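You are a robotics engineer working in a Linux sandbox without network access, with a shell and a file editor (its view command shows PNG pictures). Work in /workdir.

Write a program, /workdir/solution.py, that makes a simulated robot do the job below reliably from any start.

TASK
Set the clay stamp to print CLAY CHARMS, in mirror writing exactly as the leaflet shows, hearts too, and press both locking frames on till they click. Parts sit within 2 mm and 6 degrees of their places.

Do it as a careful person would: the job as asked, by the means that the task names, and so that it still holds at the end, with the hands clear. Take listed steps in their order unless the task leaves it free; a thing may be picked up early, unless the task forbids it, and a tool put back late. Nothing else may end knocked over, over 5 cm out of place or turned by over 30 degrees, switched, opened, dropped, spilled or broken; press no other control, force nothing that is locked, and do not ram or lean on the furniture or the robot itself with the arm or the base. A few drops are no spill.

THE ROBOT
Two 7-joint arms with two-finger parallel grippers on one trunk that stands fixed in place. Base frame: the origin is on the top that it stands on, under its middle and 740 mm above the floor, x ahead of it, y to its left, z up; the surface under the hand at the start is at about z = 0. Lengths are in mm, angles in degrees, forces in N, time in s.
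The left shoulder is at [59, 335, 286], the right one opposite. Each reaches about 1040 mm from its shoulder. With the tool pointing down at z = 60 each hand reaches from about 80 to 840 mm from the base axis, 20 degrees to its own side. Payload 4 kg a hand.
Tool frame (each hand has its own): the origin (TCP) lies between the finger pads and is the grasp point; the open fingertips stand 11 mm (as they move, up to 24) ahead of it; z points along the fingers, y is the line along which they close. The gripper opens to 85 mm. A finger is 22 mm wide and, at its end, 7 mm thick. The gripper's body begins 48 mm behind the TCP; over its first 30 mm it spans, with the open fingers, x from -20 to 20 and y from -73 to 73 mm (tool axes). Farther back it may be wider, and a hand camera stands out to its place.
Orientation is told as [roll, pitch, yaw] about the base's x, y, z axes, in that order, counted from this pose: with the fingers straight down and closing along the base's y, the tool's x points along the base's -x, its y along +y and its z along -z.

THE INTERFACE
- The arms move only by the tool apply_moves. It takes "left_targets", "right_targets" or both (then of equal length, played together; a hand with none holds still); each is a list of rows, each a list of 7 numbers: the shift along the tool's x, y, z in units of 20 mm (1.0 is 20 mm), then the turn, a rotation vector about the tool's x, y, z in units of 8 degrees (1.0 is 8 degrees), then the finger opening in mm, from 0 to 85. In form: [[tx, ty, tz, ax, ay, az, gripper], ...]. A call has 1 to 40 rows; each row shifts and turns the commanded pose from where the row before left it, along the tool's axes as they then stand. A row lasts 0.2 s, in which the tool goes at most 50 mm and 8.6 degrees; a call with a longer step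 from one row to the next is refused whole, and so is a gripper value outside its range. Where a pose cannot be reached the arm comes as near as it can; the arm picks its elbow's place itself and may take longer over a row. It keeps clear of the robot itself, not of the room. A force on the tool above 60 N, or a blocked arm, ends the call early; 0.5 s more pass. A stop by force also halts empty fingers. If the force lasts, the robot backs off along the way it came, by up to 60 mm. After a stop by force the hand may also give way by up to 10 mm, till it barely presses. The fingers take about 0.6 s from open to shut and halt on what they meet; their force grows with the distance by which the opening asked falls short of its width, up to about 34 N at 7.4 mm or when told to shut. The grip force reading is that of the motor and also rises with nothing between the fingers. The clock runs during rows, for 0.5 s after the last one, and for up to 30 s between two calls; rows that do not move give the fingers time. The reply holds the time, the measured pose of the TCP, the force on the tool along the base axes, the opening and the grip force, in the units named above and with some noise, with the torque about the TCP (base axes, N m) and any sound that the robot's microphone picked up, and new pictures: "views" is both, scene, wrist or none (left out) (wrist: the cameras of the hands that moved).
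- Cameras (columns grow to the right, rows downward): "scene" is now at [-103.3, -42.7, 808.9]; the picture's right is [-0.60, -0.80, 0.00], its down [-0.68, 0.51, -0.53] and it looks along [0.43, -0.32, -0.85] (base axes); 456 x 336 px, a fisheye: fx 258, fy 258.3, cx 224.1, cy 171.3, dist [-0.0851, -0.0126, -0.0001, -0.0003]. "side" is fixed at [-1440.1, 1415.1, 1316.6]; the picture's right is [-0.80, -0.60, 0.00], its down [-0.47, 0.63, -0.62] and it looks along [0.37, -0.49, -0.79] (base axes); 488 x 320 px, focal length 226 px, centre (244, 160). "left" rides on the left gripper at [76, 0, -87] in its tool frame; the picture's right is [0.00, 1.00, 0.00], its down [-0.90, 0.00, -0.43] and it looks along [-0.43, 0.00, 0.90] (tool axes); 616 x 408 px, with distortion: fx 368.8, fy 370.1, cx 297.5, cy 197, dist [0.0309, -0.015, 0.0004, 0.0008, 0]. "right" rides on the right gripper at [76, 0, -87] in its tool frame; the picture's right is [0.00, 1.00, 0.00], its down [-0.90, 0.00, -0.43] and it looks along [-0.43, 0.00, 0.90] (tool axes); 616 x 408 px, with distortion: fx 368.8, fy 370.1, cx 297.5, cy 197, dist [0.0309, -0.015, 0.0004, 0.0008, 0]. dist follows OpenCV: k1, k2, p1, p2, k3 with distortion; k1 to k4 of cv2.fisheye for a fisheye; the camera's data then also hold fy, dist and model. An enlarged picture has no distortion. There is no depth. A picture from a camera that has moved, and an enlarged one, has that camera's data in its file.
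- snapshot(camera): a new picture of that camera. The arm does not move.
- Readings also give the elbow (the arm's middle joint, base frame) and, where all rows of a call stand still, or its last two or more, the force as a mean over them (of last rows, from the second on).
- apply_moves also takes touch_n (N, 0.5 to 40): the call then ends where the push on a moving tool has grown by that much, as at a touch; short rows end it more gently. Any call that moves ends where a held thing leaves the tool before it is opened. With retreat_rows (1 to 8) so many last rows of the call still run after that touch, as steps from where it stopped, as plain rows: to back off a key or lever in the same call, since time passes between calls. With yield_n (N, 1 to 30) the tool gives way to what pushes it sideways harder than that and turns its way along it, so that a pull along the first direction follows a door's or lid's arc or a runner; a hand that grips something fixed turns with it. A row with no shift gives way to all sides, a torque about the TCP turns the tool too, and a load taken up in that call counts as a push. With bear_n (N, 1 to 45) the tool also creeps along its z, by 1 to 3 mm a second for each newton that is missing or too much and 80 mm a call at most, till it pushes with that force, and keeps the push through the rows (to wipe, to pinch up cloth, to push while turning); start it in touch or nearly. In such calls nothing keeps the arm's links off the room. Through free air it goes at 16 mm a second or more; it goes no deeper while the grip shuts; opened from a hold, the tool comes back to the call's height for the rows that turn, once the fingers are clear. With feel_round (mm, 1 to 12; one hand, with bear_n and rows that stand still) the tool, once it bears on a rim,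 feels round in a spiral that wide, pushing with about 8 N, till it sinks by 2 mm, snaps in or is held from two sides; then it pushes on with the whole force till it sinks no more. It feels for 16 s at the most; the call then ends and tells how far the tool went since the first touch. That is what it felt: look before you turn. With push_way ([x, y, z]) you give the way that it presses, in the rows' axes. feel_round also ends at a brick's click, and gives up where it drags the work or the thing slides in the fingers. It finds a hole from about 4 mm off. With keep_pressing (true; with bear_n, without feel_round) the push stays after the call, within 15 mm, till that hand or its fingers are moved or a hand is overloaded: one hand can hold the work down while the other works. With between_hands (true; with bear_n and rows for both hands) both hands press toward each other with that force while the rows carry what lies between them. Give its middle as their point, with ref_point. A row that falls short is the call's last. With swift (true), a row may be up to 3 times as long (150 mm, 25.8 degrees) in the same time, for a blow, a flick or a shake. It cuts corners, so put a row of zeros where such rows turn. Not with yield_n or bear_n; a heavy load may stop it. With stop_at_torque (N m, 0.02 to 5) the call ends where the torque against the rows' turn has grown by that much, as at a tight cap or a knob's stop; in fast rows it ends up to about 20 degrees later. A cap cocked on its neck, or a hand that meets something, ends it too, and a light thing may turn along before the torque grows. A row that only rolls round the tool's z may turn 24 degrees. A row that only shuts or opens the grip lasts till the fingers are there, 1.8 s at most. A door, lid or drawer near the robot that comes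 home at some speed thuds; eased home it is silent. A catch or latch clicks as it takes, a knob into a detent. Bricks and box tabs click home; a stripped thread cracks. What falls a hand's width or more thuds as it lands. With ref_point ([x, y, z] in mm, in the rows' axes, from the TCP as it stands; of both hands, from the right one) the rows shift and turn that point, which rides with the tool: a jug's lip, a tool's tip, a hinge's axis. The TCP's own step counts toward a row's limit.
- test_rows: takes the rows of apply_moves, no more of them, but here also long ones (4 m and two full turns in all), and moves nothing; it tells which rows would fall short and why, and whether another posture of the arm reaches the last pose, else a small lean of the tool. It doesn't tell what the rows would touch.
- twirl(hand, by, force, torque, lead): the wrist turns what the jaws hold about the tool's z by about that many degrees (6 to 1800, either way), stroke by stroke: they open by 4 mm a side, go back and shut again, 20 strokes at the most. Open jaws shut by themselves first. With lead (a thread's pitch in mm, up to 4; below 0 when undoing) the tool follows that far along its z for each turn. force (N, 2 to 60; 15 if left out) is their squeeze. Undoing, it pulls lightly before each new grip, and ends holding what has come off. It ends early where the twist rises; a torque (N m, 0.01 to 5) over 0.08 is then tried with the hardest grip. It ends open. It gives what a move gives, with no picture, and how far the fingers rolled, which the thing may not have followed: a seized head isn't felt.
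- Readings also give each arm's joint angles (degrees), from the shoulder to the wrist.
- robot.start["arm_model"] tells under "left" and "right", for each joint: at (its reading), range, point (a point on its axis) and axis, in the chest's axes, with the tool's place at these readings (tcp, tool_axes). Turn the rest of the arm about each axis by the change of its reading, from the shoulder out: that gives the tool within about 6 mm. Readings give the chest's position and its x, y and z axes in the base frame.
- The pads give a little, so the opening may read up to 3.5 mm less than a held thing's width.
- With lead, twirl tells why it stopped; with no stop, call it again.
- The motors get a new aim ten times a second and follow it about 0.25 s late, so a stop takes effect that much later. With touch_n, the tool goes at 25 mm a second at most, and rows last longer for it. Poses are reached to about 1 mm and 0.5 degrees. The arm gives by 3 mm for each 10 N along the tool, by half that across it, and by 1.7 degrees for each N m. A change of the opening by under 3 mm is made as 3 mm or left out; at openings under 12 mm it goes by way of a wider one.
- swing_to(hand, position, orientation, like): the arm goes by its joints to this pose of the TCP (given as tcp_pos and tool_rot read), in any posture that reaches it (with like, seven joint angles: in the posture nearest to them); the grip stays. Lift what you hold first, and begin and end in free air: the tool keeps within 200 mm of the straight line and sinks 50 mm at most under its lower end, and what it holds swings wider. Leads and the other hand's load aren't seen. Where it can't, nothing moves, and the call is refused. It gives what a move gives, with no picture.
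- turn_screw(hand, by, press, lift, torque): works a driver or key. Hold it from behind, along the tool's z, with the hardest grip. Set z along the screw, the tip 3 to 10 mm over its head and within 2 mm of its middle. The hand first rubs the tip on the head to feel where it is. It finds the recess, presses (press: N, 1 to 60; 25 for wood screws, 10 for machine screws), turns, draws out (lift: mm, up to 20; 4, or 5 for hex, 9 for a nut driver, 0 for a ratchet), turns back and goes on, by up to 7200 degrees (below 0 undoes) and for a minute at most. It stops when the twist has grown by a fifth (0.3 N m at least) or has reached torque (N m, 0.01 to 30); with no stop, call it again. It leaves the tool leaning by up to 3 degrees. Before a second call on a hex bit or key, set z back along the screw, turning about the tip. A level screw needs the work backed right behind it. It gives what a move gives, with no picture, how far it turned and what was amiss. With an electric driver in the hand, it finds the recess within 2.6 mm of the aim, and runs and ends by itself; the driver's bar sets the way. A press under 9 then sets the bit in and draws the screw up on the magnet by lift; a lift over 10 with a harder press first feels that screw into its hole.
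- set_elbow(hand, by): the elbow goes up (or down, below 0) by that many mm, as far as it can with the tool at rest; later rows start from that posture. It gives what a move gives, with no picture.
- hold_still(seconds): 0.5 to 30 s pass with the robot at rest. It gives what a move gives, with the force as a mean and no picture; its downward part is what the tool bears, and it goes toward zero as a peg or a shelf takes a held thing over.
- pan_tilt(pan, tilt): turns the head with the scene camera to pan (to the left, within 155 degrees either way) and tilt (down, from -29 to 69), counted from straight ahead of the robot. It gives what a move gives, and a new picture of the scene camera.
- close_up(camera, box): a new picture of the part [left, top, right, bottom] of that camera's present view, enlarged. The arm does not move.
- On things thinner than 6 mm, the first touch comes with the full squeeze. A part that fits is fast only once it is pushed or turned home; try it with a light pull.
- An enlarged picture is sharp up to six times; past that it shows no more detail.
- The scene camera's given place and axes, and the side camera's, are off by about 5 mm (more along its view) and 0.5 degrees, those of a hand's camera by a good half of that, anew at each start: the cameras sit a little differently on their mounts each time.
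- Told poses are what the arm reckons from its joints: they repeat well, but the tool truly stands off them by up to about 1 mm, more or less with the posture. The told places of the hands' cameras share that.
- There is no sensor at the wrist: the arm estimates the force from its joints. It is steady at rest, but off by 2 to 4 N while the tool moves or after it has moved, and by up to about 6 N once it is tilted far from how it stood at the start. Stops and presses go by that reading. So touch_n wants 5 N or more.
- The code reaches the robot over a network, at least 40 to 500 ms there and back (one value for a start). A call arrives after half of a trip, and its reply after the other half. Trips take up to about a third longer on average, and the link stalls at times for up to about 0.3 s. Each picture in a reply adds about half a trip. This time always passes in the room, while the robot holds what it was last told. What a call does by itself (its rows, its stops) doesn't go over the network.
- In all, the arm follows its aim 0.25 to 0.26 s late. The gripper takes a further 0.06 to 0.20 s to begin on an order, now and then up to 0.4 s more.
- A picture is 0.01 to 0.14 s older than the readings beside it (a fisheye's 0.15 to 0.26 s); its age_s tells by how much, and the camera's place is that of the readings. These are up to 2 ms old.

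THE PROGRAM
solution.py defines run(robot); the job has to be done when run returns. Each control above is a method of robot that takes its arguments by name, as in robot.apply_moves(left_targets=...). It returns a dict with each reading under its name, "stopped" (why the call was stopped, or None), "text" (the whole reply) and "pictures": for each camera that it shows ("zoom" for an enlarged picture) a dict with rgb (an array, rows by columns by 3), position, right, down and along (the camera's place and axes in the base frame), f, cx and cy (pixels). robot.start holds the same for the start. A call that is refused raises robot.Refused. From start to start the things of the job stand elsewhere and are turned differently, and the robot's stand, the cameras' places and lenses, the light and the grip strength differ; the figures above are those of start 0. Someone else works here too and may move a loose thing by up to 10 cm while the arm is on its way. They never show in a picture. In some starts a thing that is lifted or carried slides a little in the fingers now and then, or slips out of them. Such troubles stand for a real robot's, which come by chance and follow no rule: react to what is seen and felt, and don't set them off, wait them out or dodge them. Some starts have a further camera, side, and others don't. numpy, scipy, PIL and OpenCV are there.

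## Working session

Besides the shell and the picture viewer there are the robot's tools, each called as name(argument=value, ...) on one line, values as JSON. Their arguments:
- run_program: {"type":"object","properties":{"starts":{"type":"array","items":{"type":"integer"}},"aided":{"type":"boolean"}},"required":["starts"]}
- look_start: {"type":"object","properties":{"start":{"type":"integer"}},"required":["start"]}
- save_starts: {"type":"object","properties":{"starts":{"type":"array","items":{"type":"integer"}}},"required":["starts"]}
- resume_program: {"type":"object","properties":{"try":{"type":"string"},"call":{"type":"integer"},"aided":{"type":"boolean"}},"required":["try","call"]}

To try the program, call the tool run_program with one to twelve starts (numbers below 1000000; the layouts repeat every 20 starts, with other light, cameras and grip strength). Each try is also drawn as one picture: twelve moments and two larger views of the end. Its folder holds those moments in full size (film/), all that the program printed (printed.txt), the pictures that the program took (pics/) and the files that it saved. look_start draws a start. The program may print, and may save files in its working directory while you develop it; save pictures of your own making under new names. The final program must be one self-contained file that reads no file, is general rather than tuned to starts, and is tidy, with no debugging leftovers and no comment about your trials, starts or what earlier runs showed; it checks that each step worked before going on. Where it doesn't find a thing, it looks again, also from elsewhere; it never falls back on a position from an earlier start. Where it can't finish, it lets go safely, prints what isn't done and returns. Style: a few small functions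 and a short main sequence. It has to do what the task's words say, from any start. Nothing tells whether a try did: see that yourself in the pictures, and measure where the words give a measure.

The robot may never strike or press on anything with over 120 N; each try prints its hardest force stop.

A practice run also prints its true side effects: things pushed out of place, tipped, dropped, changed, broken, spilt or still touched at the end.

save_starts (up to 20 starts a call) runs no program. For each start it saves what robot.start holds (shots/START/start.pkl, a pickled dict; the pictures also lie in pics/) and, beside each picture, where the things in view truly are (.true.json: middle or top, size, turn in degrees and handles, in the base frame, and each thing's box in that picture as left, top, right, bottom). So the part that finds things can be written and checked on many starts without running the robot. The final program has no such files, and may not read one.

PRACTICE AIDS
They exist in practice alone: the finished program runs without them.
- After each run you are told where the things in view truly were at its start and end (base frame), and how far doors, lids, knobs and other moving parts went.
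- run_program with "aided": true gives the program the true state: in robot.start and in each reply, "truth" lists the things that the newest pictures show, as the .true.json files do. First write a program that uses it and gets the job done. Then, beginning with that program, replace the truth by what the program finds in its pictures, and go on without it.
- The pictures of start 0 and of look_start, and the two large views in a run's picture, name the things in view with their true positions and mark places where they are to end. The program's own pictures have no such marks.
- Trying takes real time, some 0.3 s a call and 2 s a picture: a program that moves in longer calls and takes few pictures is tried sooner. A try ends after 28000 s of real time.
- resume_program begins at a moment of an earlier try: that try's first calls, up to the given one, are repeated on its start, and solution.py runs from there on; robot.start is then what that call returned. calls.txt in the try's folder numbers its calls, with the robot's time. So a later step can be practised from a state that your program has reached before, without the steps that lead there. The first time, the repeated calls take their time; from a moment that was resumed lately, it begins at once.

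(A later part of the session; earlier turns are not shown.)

run_program(starts=[20,21,23,25,26,27,28,29,34,38])

```text
start 20: the program ran to its end; ended at 947 s after 475 calls; force stops 0; side effects: none; picture: runs/020_start20/film.png
truly, at the start (base frame, mm): steel stamp plate middle [470.0, -40.0, 22.0], turned -180.0 degrees; heart stamp middle [694.0, 41.0, 23.0], turned -82.0 degrees; letter c stamp middle [290.0, 147.0, 10.0], turned 149.0 degrees; letter l stamp middle [122.0, -9.0, 23.0], turned 156.0 degrees; letter a stamp middle [605.0, 52.0, 23.0], turned 2.0 degrees; letter y stamp middle [747.0, -132.0, 23.0], turned -66.0 degrees; heart stamp middle [365.0, 119.0, 23.0], turned -112.0 degrees; letter c stamp middle [201.0, -92.0, 23.0], turned 50.0 degrees; letter h stamp middle [839.0, 18.0, 23.0], turned -67.0 degrees; letter a stamp middle [646.0, -122.0, 23.0], turned -77.0 degrees; letter r stamp middle [168.0, 21.0, 23.0], turned 29.0 degrees; letter m stamp middle [683.0, -3.0, 23.0], turned 125.0 degrees; letter s stamp middle [183.0, 65.0, 23.0], turned -50.0 degrees; locking frame middle [470.0, -145.0, 14.0], turned -180.0 degrees; locking frame middle [491.0, 60.0, 14.0], turned -10.0 degrees; stamp ware board middle [470.0, -30.0, 5.0], turned -180.0 degrees
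truly, at the end (base frame, mm): steel stamp plate middle [471.0, -40.0, 22.0], turned -180.0 degrees; heart stamp middle [412.0, -66.0, 31.0], turned -180.0 degrees; letter c stamp middle [412.0, -14.0, 31.0], turned 180.0 degrees; letter a stamp middle [483.0, -66.0, 31.0], turned 180.0 degrees; heart stamp middle [530.0, -66.0, 31.0], turned 180.0 degrees; letter h stamp middle [436.0, -14.0, 31.0], turned 0.0 degrees; letter a stamp middle [459.0, -14.0, 31.0], turned 180.0 degrees; letter r stamp middle [483.0, -14.0, 31.0], turned -180.0 degrees; letter m stamp middle [506.0, -14.0, 31.0], turned 180.0 degrees; locking frame middle [471.0, -66.0, 32.0], turned -180.0 degrees; locking frame middle [471.0, -14.0, 32.0], turned 0.0 degrees; stamp ware board middle [470.0, -30.0, 5.0], turned -180.0 degrees; letter t stamp middle [250.0, -100.0, 23.0], turned -6.0 degrees
calls 476 pics 136 sim 946 real 1390

start 21: the program ran to its end; ended at 744 s after 474 calls; force stops 0; side effects: none; picture: runs/020_start21/film.png
truly, at the start (base frame, mm): steel stamp plate middle [471.0, -43.0, 22.0], turned -180.0 degrees; heart stamp middle [692.0, 4.0, 23.0], turned 23.0 degrees; letter c stamp middle [350.0, 79.0, 23.0], turned -133.0 degrees; letter l stamp middle [293.0, 133.0, 18.0], turned -21.0 degrees; letter y stamp middle [739.0, -31.0, 23.0], turned -160.0 degrees; heart stamp middle [145.0, 53.0, 23.0], turned 145.0 degrees; letter c stamp middle [212.0, -147.0, 23.0], turned 115.0 degrees; letter h stamp middle [749.0, 18.0, 23.0], turned -159.0 degrees; letter a stamp middle [595.0, -92.0, 23.0], turned -36.0 degrees; letter r stamp middle [262.0, 74.0, 23.0], turned 92.0 degrees; letter m stamp middle [590.0, -23.0, 23.0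], turned -9.0 degrees; letter s stamp middle [280.0, -163.0, 23.0], turned 111.0 degrees; locking frame middle [437.0, -177.0, 14.0], turned 165.0 degrees; locking frame middle [470.0, 67.0, 14.0], turned -180.0 degrees; stamp ware board middle [471.0, -33.0, 5.0], turned -180.0 degrees; letter e stamp middle [691.0, -102.0, 23.0], turned 171.0 degrees
truly, at the end (base frame, mm): steel stamp plate middle [471.0, -44.0, 22.0], turned -180.0 degrees; heart stamp middle [529.0, -70.0, 31.0], turned -179.0 degrees; letter c stamp middle [436.0, -70.0, 31.0], turned -180.0 degrees; letter a stamp middle [459.0, -18.0, 31.0], turned -180.0 degrees; letter y stamp middle [506.0, -70.0, 31.0], turned -179.0 degrees; letter c stamp middle [412.0, -18.0, 31.0], turned -180.0 degrees; letter h stamp middle [436.0, -18.0, 31.0], turned -180.0 degrees; letter a stamp middle [482.0, -70.0, 31.0], turned -180.0 degrees; letter r stamp middle [482.0, -18.0, 31.0], turned -179.0 degrees; letter m stamp middle [506.0, -18.0, 31.0], turned -180.0 degrees; locking frame middle [471.0, -70.0, 32.0], turned -180.0 degrees; locking frame middle [471.0, -18.0, 32.0], turned -180.0 degrees; stamp ware board middle [471.0, -33.0, 5.0], turned -180.0 degrees
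Looking again: a stamp is not where it was
calls 475 pics 150 sim 744 real 1221

start 23: the program ran to its end; ended at 837 s after 460 calls; force stops 0; side effects: none; picture: runs/020_start23/film.png
truly, at the start (base frame, mm): steel stamp plate middle [520.0, -40.0, 22.0], turned -180.0 degrees; heart stamp middle [734.0, 18.0, 23.0], turned 167.0 degrees; letter c stamp middle [241.0, -74.0, 23.0], turned 136.0 degrees; letter l stamp middle [200.0, 22.0, 23.0], turned -52.0 degrees; letter a stamp middle [638.0, -7.0, 23.0], turned -67.0 degrees; letter y stamp middle [659.0, -164.0, 23.0], turned -80.0 degrees; heart stamp middle [339.0, -89.0, 23.0], turned 148.0 degrees; letter c stamp middle [160.0, 73.0, 23.0], turned 39.0 degrees; letter h stamp middle [894.0, 37.0, 23.0], turned 87.0 degrees; letter a stamp middle [695.0, -88.0, 23.0], turned 75.0 degrees; letter r stamp middle [350.0, -37.0, 23.0], turned 75.0 degrees; letter m stamp middle [712.0, 61.0, 23.0], turned 38.0 degrees; letter s stamp middle [465.0, 119.0, 23.0], turned -25.0 degrees; locking frame middle [462.0, -155.0, 14.0], turned 8.0 degrees; locking frame middle [520.0, 70.0, 14.0], turned -180.0 degrees; stamp ware board middle [520.0, -30.0, 5.0], turned -180.0 degrees
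truly, at the end (base frame, mm): steel stamp plate middle [521.0, -40.0, 22.0], turned -180.0 degrees; heart stamp middle [462.0, -66.0, 31.0], turned -180.0 degrees; letter a stamp middle [533.0, -66.0, 31.0], turned -180.0 degrees; letter y stamp middle [556.0, -66.0, 31.0], turned -180.0 degrees; heart stamp middle [580.0, -66.0, 31.0], turned -180.0 degrees; letter c stamp middle [462.0, -14.0, 31.0], turned -180.0 degrees; letter h stamp middle [486.0, -14.0, 31.0], turned -180.0 degrees; letter a stamp middle [509.0, -14.0, 31.0], turned -180.0 degrees; letter r stamp middle [533.0, -14.0, 31.0], turned -180.0 degrees; letter m stamp middle [556.0, -14.0, 31.0], turned -180.0 degrees; letter s stamp middle [579.0, -14.0, 31.0], turned 0.0 degrees; locking frame middle [521.0, -66.0, 32.0], turned 0.0 degrees; locking frame middle [521.0, -14.0, 32.0], turned -180.0 degrees; stamp ware board middle [520.0, -30.0, 5.0], turned -180.0 degrees; letter t stamp middle [300.0, -100.0, 23.0], turned -6.0 degrees
calls 461 pics 139 sim 837 real 1278

start 25: the program ran to its end; ended at 682 s after 446 calls; force stops 0; side effects: none; picture: runs/020_start25/film.png
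truly, at the start (base frame, mm): steel stamp plate middle [473.0, -36.0, 22.0], turned -179.0 degrees; heart stamp middle [678.0, 15.0, 23.0], turned 124.0 degrees; letter l stamp middle [183.0, 42.0, 23.0], turned -104.0 degrees; letter a stamp middle [623.0, -1.0, 23.0], turned 105.0 degrees; letter y stamp middle [811.0, -88.0, 23.0], turned 45.0 degrees; heart stamp middle [188.0, -27.0, 23.0], turned 148.0 degrees; letter c stamp middle [184.0, -122.0, 23.0], turned 70.0 degrees; letter h stamp middle [814.0, 51.0, 23.0], turned 27.0 degrees; letter a stamp middle [661.0, -44.0, 23.0], turned -38.0 degrees; letter r stamp middle [451.0, 122.0, 23.0], turned -128.0 degrees; letter m stamp middle [676.0, 75.0, 23.0], turned 140.0 degrees; letter s stamp middle [279.0, 116.0, 23.0], turned 22.0 degrees; locking frame middle [440.0, -185.0, 13.0], turned 53.0 degrees; locking frame middle [471.0, 74.0, 14.0], turned -179.0 degrees; stamp ware board middle [473.0, -26.0, 5.0], turned -179.0 degrees; letter t stamp middle [255.0, -101.0, 23.0], turned -5.0 degrees
truly, at the end (base frame, mm): steel stamp plate middle [473.0, -37.0, 22.0], turned -179.0 degrees; heart stamp middle [533.0, -62.0, 31.0], turned -179.0 degrees; letter a stamp middle [486.0, -63.0, 31.0], turned -179.0 degrees; letter c stamp middle [414.0, -13.0, 31.0], turned -179.0 degrees; letter h stamp middle [437.0, -12.0, 31.0], turned 2.0 degrees; letter a stamp middle [461.0, -12.0, 31.0], turned -178.0 degrees; letter r stamp middle [485.0, -11.0, 31.0], turned -178.0 degrees; letter m stamp middle [508.0, -10.0, 31.0], turned -178.0 degrees; locking frame middle [474.0, -63.0, 32.0], turned 1.0 degrees; locking frame middle [473.0, -11.0, 32.0], turned -178.0 degrees; stamp ware board middle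 [473.0, -26.0, 5.0], turned -179.0 degrees; letter t stamp middle [255.0, -101.0, 23.0], turned -5.0 degrees
calls 447 pics 134 sim 682 real 1144

start 26: the program ran to its end; ended at 811 s after 445 calls; force stops 0; side effects: none; picture: runs/020_start26/film.png
truly, at the start (base frame, mm): steel stamp plate middle [470.0, -40.0, 22.0], turned -180.0 degrees; heart stamp middle [668.0, -1.0, 23.0], turned -174.0 degrees; letter c stamp middle [314.0, -112.0, 23.0], turned 13.0 degrees; letter l stamp middle [200.0, -133.0, 23.0], turned -65.0 degrees; letter a stamp middle [594.0, 29.0, 23.0], turned -28.0 degrees; letter y stamp middle [806.0, -102.0, 23.0], turned -105.0 degrees; heart stamp middle [274.0, -51.0, 23.0], turned -78.0 degrees; letter c stamp middle [349.0, 54.0, 23.0], turned 136.0 degrees; letter h stamp middle [755.0, 40.0, 23.0], turned -180.0 degrees; letter a stamp middle [593.0, -95.0, 23.0], turned 66.0 degrees; letter r stamp middle [171.0, -75.0, 23.0], turned 69.0 degrees; letter m stamp middle [678.0, 69.0, 23.0], turned -50.0 degrees; letter s stamp middle [353.0, -133.0, 23.0], turned -16.0 degrees; locking frame middle [470.0, -145.0, 14.0], turned -180.0 degrees; locking frame middle [470.0, 70.0, 14.0], turned -180.0 degrees; stamp ware board middle [470.0, -30.0, 5.0], turned -180.0 degrees
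truly, at the end (base frame, mm): steel stamp plate middle [471.0, -40.0, 22.0], turned -180.0 degrees; heart stamp middle [412.0, -66.0, 31.0], turned -180.0 degrees; letter c stamp middle [412.0, -14.0, 31.0], turned 180.0 degrees; letter a stamp middle [459.0, -14.0, 31.0], turned 180.0 degrees; letter y stamp middle [506.0, -66.0, 31.0], turned 180.0 degrees; letter c stamp middle [436.0, -66.0, 31.0], turned -180.0 degrees; letter h stamp middle [435.0, -14.0, 31.0], turned 180.0 degrees; letter a stamp middle [482.0, -66.0, 31.0], turned -180.0 degrees; letter r stamp middle [482.0, -14.0, 31.0], turned -180.0 degrees; letter m stamp middle [506.0, -14.0, 31.0], turned 180.0 degrees; letter s stamp middle [529.0, -14.0, 31.0], turned 0.0 degrees; locking frame middle [471.0, -66.0, 32.0], turned -180.0 degrees; locking frame middle [471.0, -14.0, 32.0], turned 180.0 degrees; stamp ware board middle [470.0, -30.0, 5.0], turned -180.0 degrees; letter t stamp middle [250.0, -100.0, 23.0], turned -6.0 degrees
Looking again: a stamp is not where it was
calls 446 pics 146 sim 811 real 1266

start 27: the program ran to its end; ended at 725 s after 431 calls; force stops 0; side effects: none; picture: runs/020_start27/film.png
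truly, at the start (base frame, mm): steel stamp plate middle [470.0, -40.0, 22.0], turned -180.0 degrees; heart stamp middle [611.0, -45.0, 23.0], turned -32.0 degrees; letter c stamp middle [358.0, 135.0, 18.0], turned -166.0 degrees; letter l stamp middle [351.0, -44.0, 23.0], turned -165.0 degrees; letter a stamp middle [691.0, 36.0, 23.0], turned -164.0 degrees; letter y stamp middle [626.0, -171.0, 23.0], turned -57.0 degrees; heart stamp middle [141.0, -85.0, 23.0], turned -113.0 degrees; letter c stamp middle [192.0, -38.0, 23.0], turned -65.0 degrees; letter h stamp middle [790.0, 31.0, 23.0], turned 60.0 degrees; letter a stamp middle [652.0, -66.0, 23.0], turned 18.0 degrees; letter r stamp middle [261.0, 42.0, 23.0], turned 157.0 degrees; letter m stamp middle [690.0, -12.0, 23.0], turned -132.0 degrees; letter s stamp middle [241.0, -43.0, 23.0], turned -39.0 degrees; locking frame middle [470.0, -145.0, 14.0], turned -180.0 degrees; locking frame middle [470.0, 70.0, 14.0], turned -180.0 degrees; stamp ware board middle [470.0, -30.0, 5.0], turned -180.0 degrees
truly, at the end (base frame, mm): steel stamp plate middle [471.0, -41.0, 22.0], turned -180.0 degrees; heart stamp middle [530.0, -67.0, 31.0], turned 180.0 degrees; letter c stamp middle [412.0, -15.0, 31.0], turned 180.0 degrees; letter l stamp middle [459.0, -67.0, 31.0], turned -180.0 degrees; letter a stamp middle [459.0, -14.0, 31.0], turned 180.0 degrees; letter y stamp middle [506.0, -67.0, 31.0], turned 180.0 degrees; letter h stamp middle [435.0, -14.0, 31.0], turned 0.0 degrees; letter r stamp middle [483.0, -15.0, 31.0], turned 180.0 degrees; letter m stamp middle [506.0, -14.0, 31.0], turned 180.0 degrees; locking frame middle [471.0, -67.0, 32.0], turned -180.0 degrees; locking frame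 middle [471.0, -15.0, 32.0], turned 180.0 degrees; stamp ware board middle [470.0, -30.0, 5.0], turned -180.0 degrees; letter t stamp middle [250.0, -100.0, 23.0], turned -6.0 degrees
calls 432 pics 136 sim 725 real 1260

start 28: the program ran to its end; ended at 709 s after 431 calls; force stops 0; side effects: none; picture: runs/020_start28/film.png
truly, at the start (base frame, mm): steel stamp plate middle [468.0, -27.0, 22.0], turned -6.0 degrees; heart stamp middle [686.0, 72.0, 23.0], turned -19.0 degrees; letter c stamp middle [133.0, -17.0, 23.0], turned -173.0 degrees; letter l stamp middle [242.0, -43.0, 23.0], turned -132.0 degrees; letter a stamp middle [581.0, -122.0, 23.0], turned -102.0 degrees; letter y stamp middle [798.0, -47.0, 23.0], turned -151.0 degrees; heart stamp middle [318.0, 56.0, 23.0], turned -134.0 degrees; letter c stamp middle [341.0, -126.0, 23.0], turned 124.0 degrees; letter h stamp middle [791.0, 92.0, 23.0], turned 18.0 degrees; letter a stamp middle [625.0, -100.0, 23.0], turned -173.0 degrees; letter r stamp middle [209.0, 27.0, 23.0], turned 94.0 degrees; letter m stamp middle [665.0, -19.0, 23.0], turned 124.0 degrees; locking frame middle [535.0, -168.0, 14.0], turned -178.0 degrees; locking frame middle [470.0, 70.0, 14.0], turned -180.0 degrees; stamp ware board middle [470.0, -30.0, 5.0], turned -180.0 degrees; letter t stamp middle [250.0, -100.0, 23.0], turned -6.0 degrees
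truly, at the end (base frame, mm): steel stamp plate middle [469.0, -27.0, 22.0], turned -6.0 degrees; heart stamp middle [407.0, -47.0, 31.0], turned 174.0 degrees; letter c stamp middle [413.0, 5.0, 31.0], turned 174.0 degrees; letter a stamp middle [478.0, -55.0, 31.0], turned 173.0 degrees; letter h stamp middle [437.0, 3.0, 31.0], turned -6.0 degrees; letter a stamp middle [460.0, 0.0, 31.0], turned 173.0 degrees; letter r stamp middle [483.0, -3.0, 31.0], turned 173.0 degrees; letter m stamp middle [507.0, -6.0, 31.0], turned 174.0 degrees; locking frame middle [466.0, -53.0, 32.0], turned 174.0 degrees; locking frame middle [472.0, -2.0, 32.0], turned 174.0 degrees; stamp ware board middle [470.0, -30.0, 5.0], turned -180.0 degrees; letter e stamp middle [690.0, -100.0, 23.0], turned 171.0 degrees; letter t stamp middle [250.0, -100.0, 23.0], turned -6.0 degrees
calls 432 pics 133 sim 709 real 1144

start 29: the program ran to its end; ended at 833 s after 493 calls; force stops 0; side effects: none; picture: runs/020_start29/film.png
truly, at the start (base frame, mm): steel stamp plate middle [470.0, -40.0, 22.0], turned -180.0 degrees; heart stamp middle [632.0, -128.0, 23.0], turned -33.0 degrees; letter c stamp middle [144.0, -48.0, 23.0], turned 104.0 degrees; letter l stamp middle [254.0, -168.0, 23.0], turned -19.0 degrees; letter a stamp middle [693.0, 44.0, 23.0], turned 17.0 degrees; letter y stamp middle [730.0, -126.0, 23.0], turned 152.0 degrees; heart stamp middle [304.0, -94.0, 23.0], turned 146.0 degrees; letter c stamp middle [238.0, 81.0, 23.0], turned 48.0 degrees; letter h stamp middle [796.0, 25.0, 23.0], turned 61.0 degrees; letter a stamp middle [588.0, -4.0, 23.0], turned -4.0 degrees; letter r stamp middle [334.0, 108.0, 23.0], turned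 -119.0 degrees; letter m stamp middle [636.0, 73.0, 23.0], turned 116.0 degrees; letter s stamp middle [92.0, 45.0, 23.0], turned 127.0 degrees; locking frame middle [429.0, -138.0, 14.0], turned 0.0 degrees; locking frame middle [470.0, 70.0, 14.0], turned -180.0 degrees; letter t stamp middle [250.0, -100.0, 23.0], turned -6.0 degrees
truly, at the end (base frame, mm): steel stamp plate middle [471.0, -41.0, 22.0], turned -180.0 degrees; heart stamp middle [412.0, -67.0, 31.0], turned -180.0 degrees; letter c stamp middle [412.0, -15.0, 31.0], turned -180.0 degrees; letter a stamp middle [459.0, -14.0, 31.0], turned -180.0 degrees; letter h stamp middle [436.0, -15.0, 31.0], turned -180.0 degrees; letter a stamp middle [483.0, -67.0, 31.0], turned -180.0 degrees; letter r stamp middle [482.0, -15.0, 31.0], turned -180.0 degrees; letter m stamp middle [506.0, -15.0, 31.0], turned 180.0 degrees; locking frame middle [471.0, -67.0, 32.0], turned 0.0 degrees; locking frame middle [471.0, -15.0, 32.0], turned -180.0 degrees; stamp ware board middle [470.0, -30.0, 5.0], turned -180.0 degrees; letter e stamp middle [690.0, -100.0, 23.0], turned 171.0 degrees; letter t stamp middle [250.0, -100.0, 23.0], turned -6.0 degrees
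Looking again: the grip missed
calls 494 pics 158 sim 833 real 1407

start 34: the program ran to its end; ended at 392 s after 213 calls; force stops 0; side effects: none; picture: runs/020_start34/film.png
truly, at the start (base frame, mm): steel stamp plate middle [495.0, -49.0, 22.0], turned 10.0 degrees; heart stamp middle [670.0, 51.0, 23.0], turned 4.0 degrees; letter c stamp middle [361.0, -10.0, 23.0], turned -4.0 degrees; letter l stamp middle [160.0, -92.0, 23.0], turned 0.0 degrees; letter a stamp middle [639.0, -125.0, 23.0], turned -105.0 degrees; letter y stamp middle [794.0, -156.0, 23.0], turned -158.0 degrees; heart stamp middle [383.0, 151.0, 12.0], turned 13.0 degrees; letter c stamp middle [210.0, -12.0, 23.0], turned -53.0 degrees; letter h stamp middle [839.0, 60.0, 23.0], turned -153.0 degrees; letter a stamp middle [687.0, -55.0, 23.0], turned 52.0 degrees; letter r stamp middle [434.0, 117.0, 23.0], turned -176.0 degrees; letter m stamp middle [602.0, 69.0, 23.0], turned -10.0 degrees; letter s stamp middle [142.0, -16.0, 23.0], turned 139.0 degrees; locking frame middle [470.0, -145.0, 14.0], turned -180.0 degrees; locking frame middle [470.0, 70.0, 14.0], turned -180.0 degrees; letter t stamp middle [250.0, -100.0, 23.0], turned -6.0 degrees
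truly, at the end (base frame, mm): steel stamp plate middle [495.0, -49.0, 22.0], turned 10.0 degrees; heart stamp middle [670.0, 51.0, 23.0], turned 4.0 degrees; letter c stamp middle [361.0, -10.0, 23.0], turned -4.0 degrees; letter l stamp middle [160.0, -92.0, 23.0], turned 0.0 degrees; letter a stamp middle [639.0, -125.0, 23.0], turned -105.0 degrees; letter y stamp middle [794.0, -156.0, 23.0], turned -158.0 degrees; heart stamp middle [383.0, 151.0, 12.0], turned 13.0 degrees; letter c stamp middle [210.0, -12.0, 23.0], turned -53.0 degrees; letter h stamp middle [839.0, 60.0, 23.0], turned -153.0 degrees; letter a stamp middle [687.0, -55.0, 23.0], turned 52.0 degrees; letter r stamp middle [434.0, 117.0, 23.0], turned -176.0 degrees; letter m stamp middle [602.0, 69.0, 23.0], turned -10.0 degrees; letter s stamp middle [142.0, -16.0, 23.0], turned 139.0 degrees; locking frame middle [470.0, -145.0, 14.0], turned -180.0 degrees; locking frame middle [470.0, 70.0, 14.0], turned -180.0 degrees; stamp ware board middle [470.0, -30.0, 5.0], turned -180.0 degrees
Looking again: the plate is not where it was
Looking again: the plate is not where it was
Looking again: the plate is not where it was
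Looking again: the plate is not where it was
Looking again: the plate is not where it was
Looking again: the plate is not where it was
Looking again: the plate is not where it was
Looking again: the plate is not where it was
Looking again: the plate is not where it was
Looking again: the plate is not where it was
Looking again: the plate is not where it was
Looking again: the plate is not where it was
Looking again: the plate is not where it was
Not done: the stamp * in row 1, pocket 1
Not done: the stamp Y in row 1, pocket 2
Not done: the stamp A in row 1, pocket 3
Not done: the stamp L in row 1, pocket 4
Not done: the stamp C in row 1, pocket 5
Not done: the stamp * in row 1, pocket 6
Not done: the stamp S in row 2, pocket 1
Not done: the stamp M in row 2, pocket 2
Not done: the stamp R in row 2, pocket 3
Not done: the stamp A in row 2, pocket 4
Not done: the stamp H in row 2, pocket 5
Not done: the stamp C in row 2, pocket 6
Not done: the frame of row 1
Not done: the frame of row 2
calls 214 pics 78 sim 392 real 557

start 38: the program ran to its end; ended at 808 s after 488 calls; force stops 0; side effects: none; picture: runs/020_start38/film.png
truly, at the start (base frame, mm): steel stamp plate middle [545.0, -26.0, 22.0], turned -6.0 degrees; heart stamp middle [728.0, 32.0, 23.0], turned -94.0 degrees; letter c stamp middle [202.0, 34.0, 23.0], turned 9.0 degrees; letter l stamp middle [140.0, -16.0, 23.0], turned -1.0 degrees; letter a stamp middle [723.0, -50.0, 23.0], turned -155.0 degrees; letter y stamp middle [883.0, -25.0, 23.0], turned -70.0 degrees; heart stamp middle [193.0, -55.0, 23.0], turned 8.0 degrees; letter c stamp middle [365.0, -32.0, 23.0], turned 90.0 degrees; letter h stamp middle [806.0, 72.0, 23.0], turned -166.0 degrees; letter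 a stamp middle [681.0, -23.0, 23.0], turned -158.0 degrees; letter r stamp middle [384.0, -205.0, 10.0], turned -158.0 degrees; letter m stamp middle [675.0, 40.0, 23.0], turned 0.0 degrees; letter s stamp middle [406.0, -35.0, 23.0], turned 82.0 degrees; locking frame middle [574.0, -178.0, 14.0], turned -31.0 degrees; locking frame middle [520.0, 70.0, 14.0], turned -180.0 degrees; stamp ware board middle [520.0, -30.0, 5.0], turned 180.0 degrees
truly, at the end (base frame, mm): steel stamp plate middle [546.0, -27.0, 22.0], turned -5.0 degrees; heart stamp middle [603.0, -58.0, 31.0], turned 175.0 degrees; letter c stamp middle [491.0, 5.0, 31.0], turned 175.0 degrees; letter a stamp middle [537.0, 0.0, 31.0], turned 175.0 degrees; letter c stamp middle [509.0, -49.0, 31.0], turned 175.0 degrees; letter h stamp middle [514.0, 3.0, 31.0], turned 175.0 degrees; letter a stamp middle [556.0, -53.0, 31.0], turned 174.0 degrees; letter r stamp middle [561.0, -2.0, 31.0], turned 175.0 degrees; letter m stamp middle [584.0, -4.0, 31.0], turned 175.0 degrees; letter s stamp middle [607.0, -6.0, 31.0], turned -4.0 degrees; locking frame middle [544.0, -52.0, 32.0], turned -6.0 degrees; locking frame middle [549.0, -1.0, 32.0], turned 174.0 degrees; stamp ware board middle [521.0, -30.0, 5.0], turned 180.0 degrees; letter t stamp middle [301.0, -100.0, 23.0], turned -6.0 degrees
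calls 489 pics 141 sim 808 real 1369
```

```bash
cd /workdir && ls runs | tail -30 && cat runs/020_start34/detail.txt | head -80 && cat runs/020_start34/printed.txt | head -40
```

```text
010_start0
010_start17
010_start19
011_start0
012_start19
013_start17
014_start17
015_start17
016_start17
017_start0
017_start1
017_start14
017_start18
017_start19
017_start2
017_start3
017_start4
017_start5
018_start17
019_start17
020_start20
020_start21
020_start23
020_start25
020_start26
020_start27
020_start28
020_start29
020_start34
020_start38
#13 p4 25s fit_plate [-489.1   55.     9.    10.5] q0.48
#19 p6 38s TROUBLE in calibrate the plate is not where it was
#29 p10 54s fit_plate [-2.1  4.3  0.   0. ] q0.65
#35 p12 66s TROUBLE in calibrate the plate is not where it was
#45 p16 83s fit_plate [ 1.5 -4.7 -0.   0. ] q0.50
#51 p18 96s TROUBLE in calibrate the plate is not where it was
#61 p22 113s fit_plate [-1.   0.5  0.1  0. ] q0.45
#67 p24 126s TROUBLE in calibrate the plate is not where it was
#77 p28 142s fit_plate [ 0.4  4.5 -0.  -0. ] q0.61
#83 p30 155s TROUBLE in calibrate the plate is not where it was
#94 p34 173s fit_plate [ 0.7 -4.8 -0.1  0. ] q0.49
#100 p36 185s TROUBLE in calibrate the plate is not where it was
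#111 p40 204s fit_plate [-1.5  0.3  0.  -0.2] q0.47
#117 p42 216s TROUBLE in calibrate the plate is not where it was
#127 p46 234s fit_plate [0.1 4.2 0.  0.2] q0.57
#132 p48 246s TROUBLE in calibrate the plate is not where it was
#142 p52 262s fit_plate [ 1.2 -4.9 -0.  -0.1] q0.52
#148 p54 274s TROUBLE in calibrate the plate is not where it was
#158 p58 291s fit_plate [ 0.9  0.6  0.  -0.2] q0.51
#164 p60 303s TROUBLE in calibrate the plate is not where it was
#174 p64 319s fit_plate [-2.2  4.5  0.   0.2] q0.62
#180 p66 332s TROUBLE in calibrate the plate is not where it was
#190 p70 348s fit_plate [ 1.2 -5.  -0.  -0. ] q0.53
#196 p72 361s TROUBLE in calibrate the plate is not where it was
#206 p76 377s fit_plate [-1.1  0.6  0.1 -0. ] q0.48
#212 p78 390s TROUBLE in calibrate the plate is not where it was
Looking again: the plate is not where it was
Looking again: the plate is not where it was
Looking again: the plate is not where it was
Looking again: the plate is not where it was
Looking again: the plate is not where it was
Looking again: the plate is not where it was
Looking again: the plate is not where it was
Looking again: the plate is not where it was
Looking again: the plate is not where it was
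Looking again: the plate is not where it was
Looking again: the plate is not where it was
Looking again: the plate is not where it was
Looking again: the plate is not where it was
Not done: the stamp * in row 1, pocket 1
Not done: the stamp Y in row 1, pocket 2
Not done: the stamp A in row 1, pocket 3
Not done: the stamp L in row 1, pocket 4
Not done: the stamp C in row 1, pocket 5
Not done: the stamp * in row 1, pocket 6
Not done: the stamp S in row 2, pocket 1
Not done: the stamp M in row 2, pocket 2
Not done: the stamp R in row 2, pocket 3
Not done: the stamp A in row 2, pocket 4
Not done: the stamp H in row 2, pocket 5
Not done: the stamp C in row 2, pocket 6
Not done: the frame of row 1
Not done: the frame of row 2
calls 214 pics 78 sim 392 real 557
```

```bash
cd /workdir && wc -l src/*.py && cat src/h_bench.py
```

```text
  109 src/a_geom.py
   51 src/b_parts.py
  120 src/c_view.py
  227 src/d_hand.py
  112 src/e_find.py
  126 src/f_stamp.py
  103 src/g_plan.py
  163 src/h_bench.py
  248 src/i_work.py
   48 src/z_main.py
 1307 total


# ---------------------------------------------------------------- what is known of the table

# Where the hand's camera surveys from: its x, and how far the tool leans outward.
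STATIONS = ((760, 25), (530, 25), (330, 25), (300, 0))
SURVEY_Y = (-20, 130, -90)


class Bench:
    """The hand, the loose things, and the slots and rows that are done."""

    def __init__(self, robot):
        self.hand = Hand(robot)
        self.board, self.plate, self.grey = None, pose(turn=(0, 0, 180)), 0.0
        self.stamps, self.frames, self.filled, self.locked = [], [], set(), set()
        self.surveys, self.calibrated = 0, False

    def row_pose(self, row):
        return self.plate @ pose((0, ROW_Y * (1 - 2 * row), PLATE_THICK))

    def slot_pose(self, slot):
        return self.row_pose(slot[0]) @ pose(((slot[1] - 2.5) * PITCH, 0, -POCKET_DEPTH))

    def floor(self, at):
        on_board = BOARD_Z if covered(at[:2], self.board, 402, 152) else TABLE_Z
        return self.plate[2, 3] + PLATE_THICK if covered(at[:2], self.plate, 90, 52) else on_board

    def mounted(self, but=None):
        """The bodies that stand on the plate."""
        return ([(self.slot_pose(slot), HEAD) for slot in self.filled - {but}]
                + [(self.row_pose(row), bar) for row in self.locked for bar in FRAME.solids])

    def terrain(self, but=None):
        bodies = [(self.board, BOARD_BULK), *((self.plate, solid) for solid in (PLATE_BULK, *PINS)), *self.mounted()]
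        bodies += [(stamp.pose, solid) for stamp in self.stamps if stamp is not but for solid in (FOOT, HEAD)]
        return Terrain(bodies + [(T, FRAME_BULK) for T in self.frames if T is not but], self.hand.leaflet)

    def examine(self, views, at):
        """The stamp near a point, set down on what bears it; two views tell that height themselves."""
        stamp = examine(views, at, self.grey, [(self.plate, PLATE_BULK), *self.mounted()])
        if stamp is None:
            return None
        T, ray = stamp.pose, middle(stamp.pose) - views[-1].eye
        lowest = apply(T, STAMP_CORNERS)[:, 2].min()
        floor = self.floor(middle(T)) if len(views) == 1 else LEVELS[np.abs(LEVELS - lowest).argmin()]
        if len(views) == 1 or abs(floor - lowest) < 3:
            T = pose(ray / ray[2] * (floor - lowest)) @ T
        return stamp._replace(pose=settled(T) if tilt(T) < 4 else T)

    def sits_in(self, stamp, slot):
        glyph, place = LAYOUT[slot[0]][slot[1]], self.slot_pose(slot)
        turn = angle(stamp.pose, place)
        return (stamp.glyph == glyph and gap(stamp.pose, place) < 2.5
                and (min(turn, 180 - turn) if glyph in SYMMETRIC else turn) < 5)

    def sits_on(self, frame, row):
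        turn = angle(frame, self.row_pose(row))
        return gap(frame, self.row_pose(row)) < 2.5 and min(turn, 180 - turn) < 3


def station(x, y, lean):
    T = tool_pose((0, 0, 0), 180, (0, -lean, 0))
    return pulled_in(pose((x, y, 400) - (T @ CAMERA)[:3, 3]) @ T)


def survey(bench):
    """Looks the whole table over, each time from another line, and reads the stamps that are new."""
    hand, views = bench.hand, []
    stations = [station(x, SURVEY_Y[bench.surveys % len(SURVEY_Y)], lean) for x, lean in STATIONS]
    bench.surveys += 1
    for T in stations:
        hand.travel(T, 85)
        views.append(hand.look())
    bench.grey = np.nanpercentile(warmth(top_view(views, TABLE_Z)), 30)
    guesses = [*shifted(find_plate(views, bench.grey, heading(bench.plate)), (-5, 0, 5), (-5, 0, 5)), bench.plate]
    fit_plate(bench, views, guesses, (4, 3, 2, 2), least=0.3)
    if not bench.calibrated:
        calibrate(bench)
        for view in views:
            view.mount(hand.mount)
    if bench.board is None:
        hand.leaflet, bench.board = find_leaflet(views, bench.grey), find_board(views, bench.grey)
    taken = leaflet_height(CELLS, hand.leaflet) > 5
    for row in bench.locked:
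        taken |= covered(CELLS, bench.row_pose(row), 100, 26)
    bench.frames = find_frames(views, bench.grey, taken, bench.floor)
    for slot in bench.filled:
        taken |= covered(CELLS, bench.slot_pose(slot), 17, 16)
    read_stamps(bench, stamp_spots(views, bench.grey, taken), stations, views)
    tops = [middle(stamp.pose)[2] + 16 for stamp in bench.stamps] + [T[2, 3] + 28 for T in bench.frames]
    hand.clear_z = max([CLEAR_Z] + [top + 12 for top in tops])


def read_stamps(bench, spots, stations, views):
    """Takes a close look at each spot where no stamp was known, from the station that sees it best."""
    def best_station(spot):
        around = spot + rectangle(22, 22, 0)
        return np.argmin([np.linalg.norm(view.eye - spot) + 500 * (~view.shows(around)).sum() for view in views])

    def known(spot, within):
        return any(np.linalg.norm((middle(stamp.pose) - spot)[:2]) < within for stamp in bench.stamps)

    bench.stamps = [stamp for stamp in bench.stamps
                    if any(np.linalg.norm((middle(stamp.pose) - spot)[:2]) < 8 for spot in spots)]
    for k in reversed(range(len(stations))):
        for spot in spots:
            if best_station(spot) == k and not known(spot, 14):
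                if gap(bench.hand.aim, stations[k]) > 10:
                    bench.hand.travel(stations[k])
                spot = views[k].locate(views[k].project(spot), bench.floor(spot) + 20) - (0, 0, 6)
                stamp = bench.examine([bench.hand.look(spot, 34)], spot)
                if stamp and not known(middle(stamp.pose), 14):
                    bench.stamps.append(stamp)


def calibrate(bench):
    """Finds how the camera really sits on the hand, from three sides of the plate."""
    hand, seen = bench.hand, []
    for spin in (180, 90, 0):
        hand.hover(tool_pose((*bench.plate[:2, 3], 110), spin), 85)
        view, blinds = hand.look(), bench.mounted()
        T, _ = fit([view], PLATE, bench.plate, (8, 6, 4, 3, 2), (50, 50, 3, 0.3, 0.3, 3), blinds)
        T, quality = best_fit([view], PLATE, shifted(T, range(-8, 9, 2), (-3, 0, 3)), (2, 1.5, 1, 1, 0.7, 0.7),
                              (9, 9, 3, 0.3, 1, 3), blinds)
        if quality < 0.5:
            raise Trouble("the plate is not where it was")
        seen.append((view.told, np.linalg.inv(view.pose) @ T @ pose((0, 0, PLATE_THICK))))

    def misses(x):
        top, mount = pose((*x[6:8], BOARD_Z + PLATE_THICK), (0, 0, x[8])), pose(x[:3], x[3:6])
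        return np.concatenate([twist(top, told @ mount @ T) / (0.3, 0.3, 0.3, 1.5, 0.4, 0.15) for told, T in seen]
                              + [x[:6] / (3, 3, 3, 0.3, 0.3, 0.3)])

    found = least_squares(misses, np.r_[np.zeros(6), bench.plate[:2, 3], heading(bench.plate)])
    if np.abs(found.fun).max() > 6:
        raise Trouble("the views of the plate don't agree")
    x = found.x
    hand.mount, bench.plate, bench.calibrated = pose(x[:3], x[3:6]), pose((*x[6:8], BOARD_Z), (0, 0, x[8])), True


def fit_plate(bench, views, guesses, reaches, blinds=(), least=0.45):
    """Takes the plate's pose from the guess that fits best, each with what stands on the plate in the way."""
    mounted = [(np.linalg.inv(bench.plate) @ T, solid) for T, solid in bench.mounted()]
    tries = [fit(views, PLATE, guess, reaches, (6, 6, 0.3, 0.05, 0.05, 3),
                 [*((guess @ T, solid) for T, solid in mounted), *blinds]) for guess in guesses]
    T, quality = max(tries, key=lambda found: found[1])
    if quality < least:
        raise Trouble("the plate is not where it was")
    bench.plate = level(T, T[2, 3])


def look_at_plate(bench, tool):
    """Checks the plate's place, ends included, from above it with the tool turned as given."""
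    hand = bench.hand
    camera_side = np.r_[(tool @ CAMERA)[:2, 3] - apply(tool, (0, 0, 100))[:2], 0]
    at = bench.plate[:3, 3] + 25 * camera_side / np.linalg.norm(camera_side) + (0, 0, 115)
    hand.hover(pose(at, tool[:3, :3]))
    view = hand.look()
    blinds = held_bodies(hand, view)
    fit_plate(bench, [view], shifted(bench.plate, (-4, 0, 4), (-3, 0, 3)), (3, 2, 1.5, 1), blinds)
    if fit([view], PLATE_ENDS, bench.plate, (1.5,), (0.01,) * 6, [*bench.mounted(), *blinds])[1] < 0.4:
        raise Trouble("the plate is not where it was")
```

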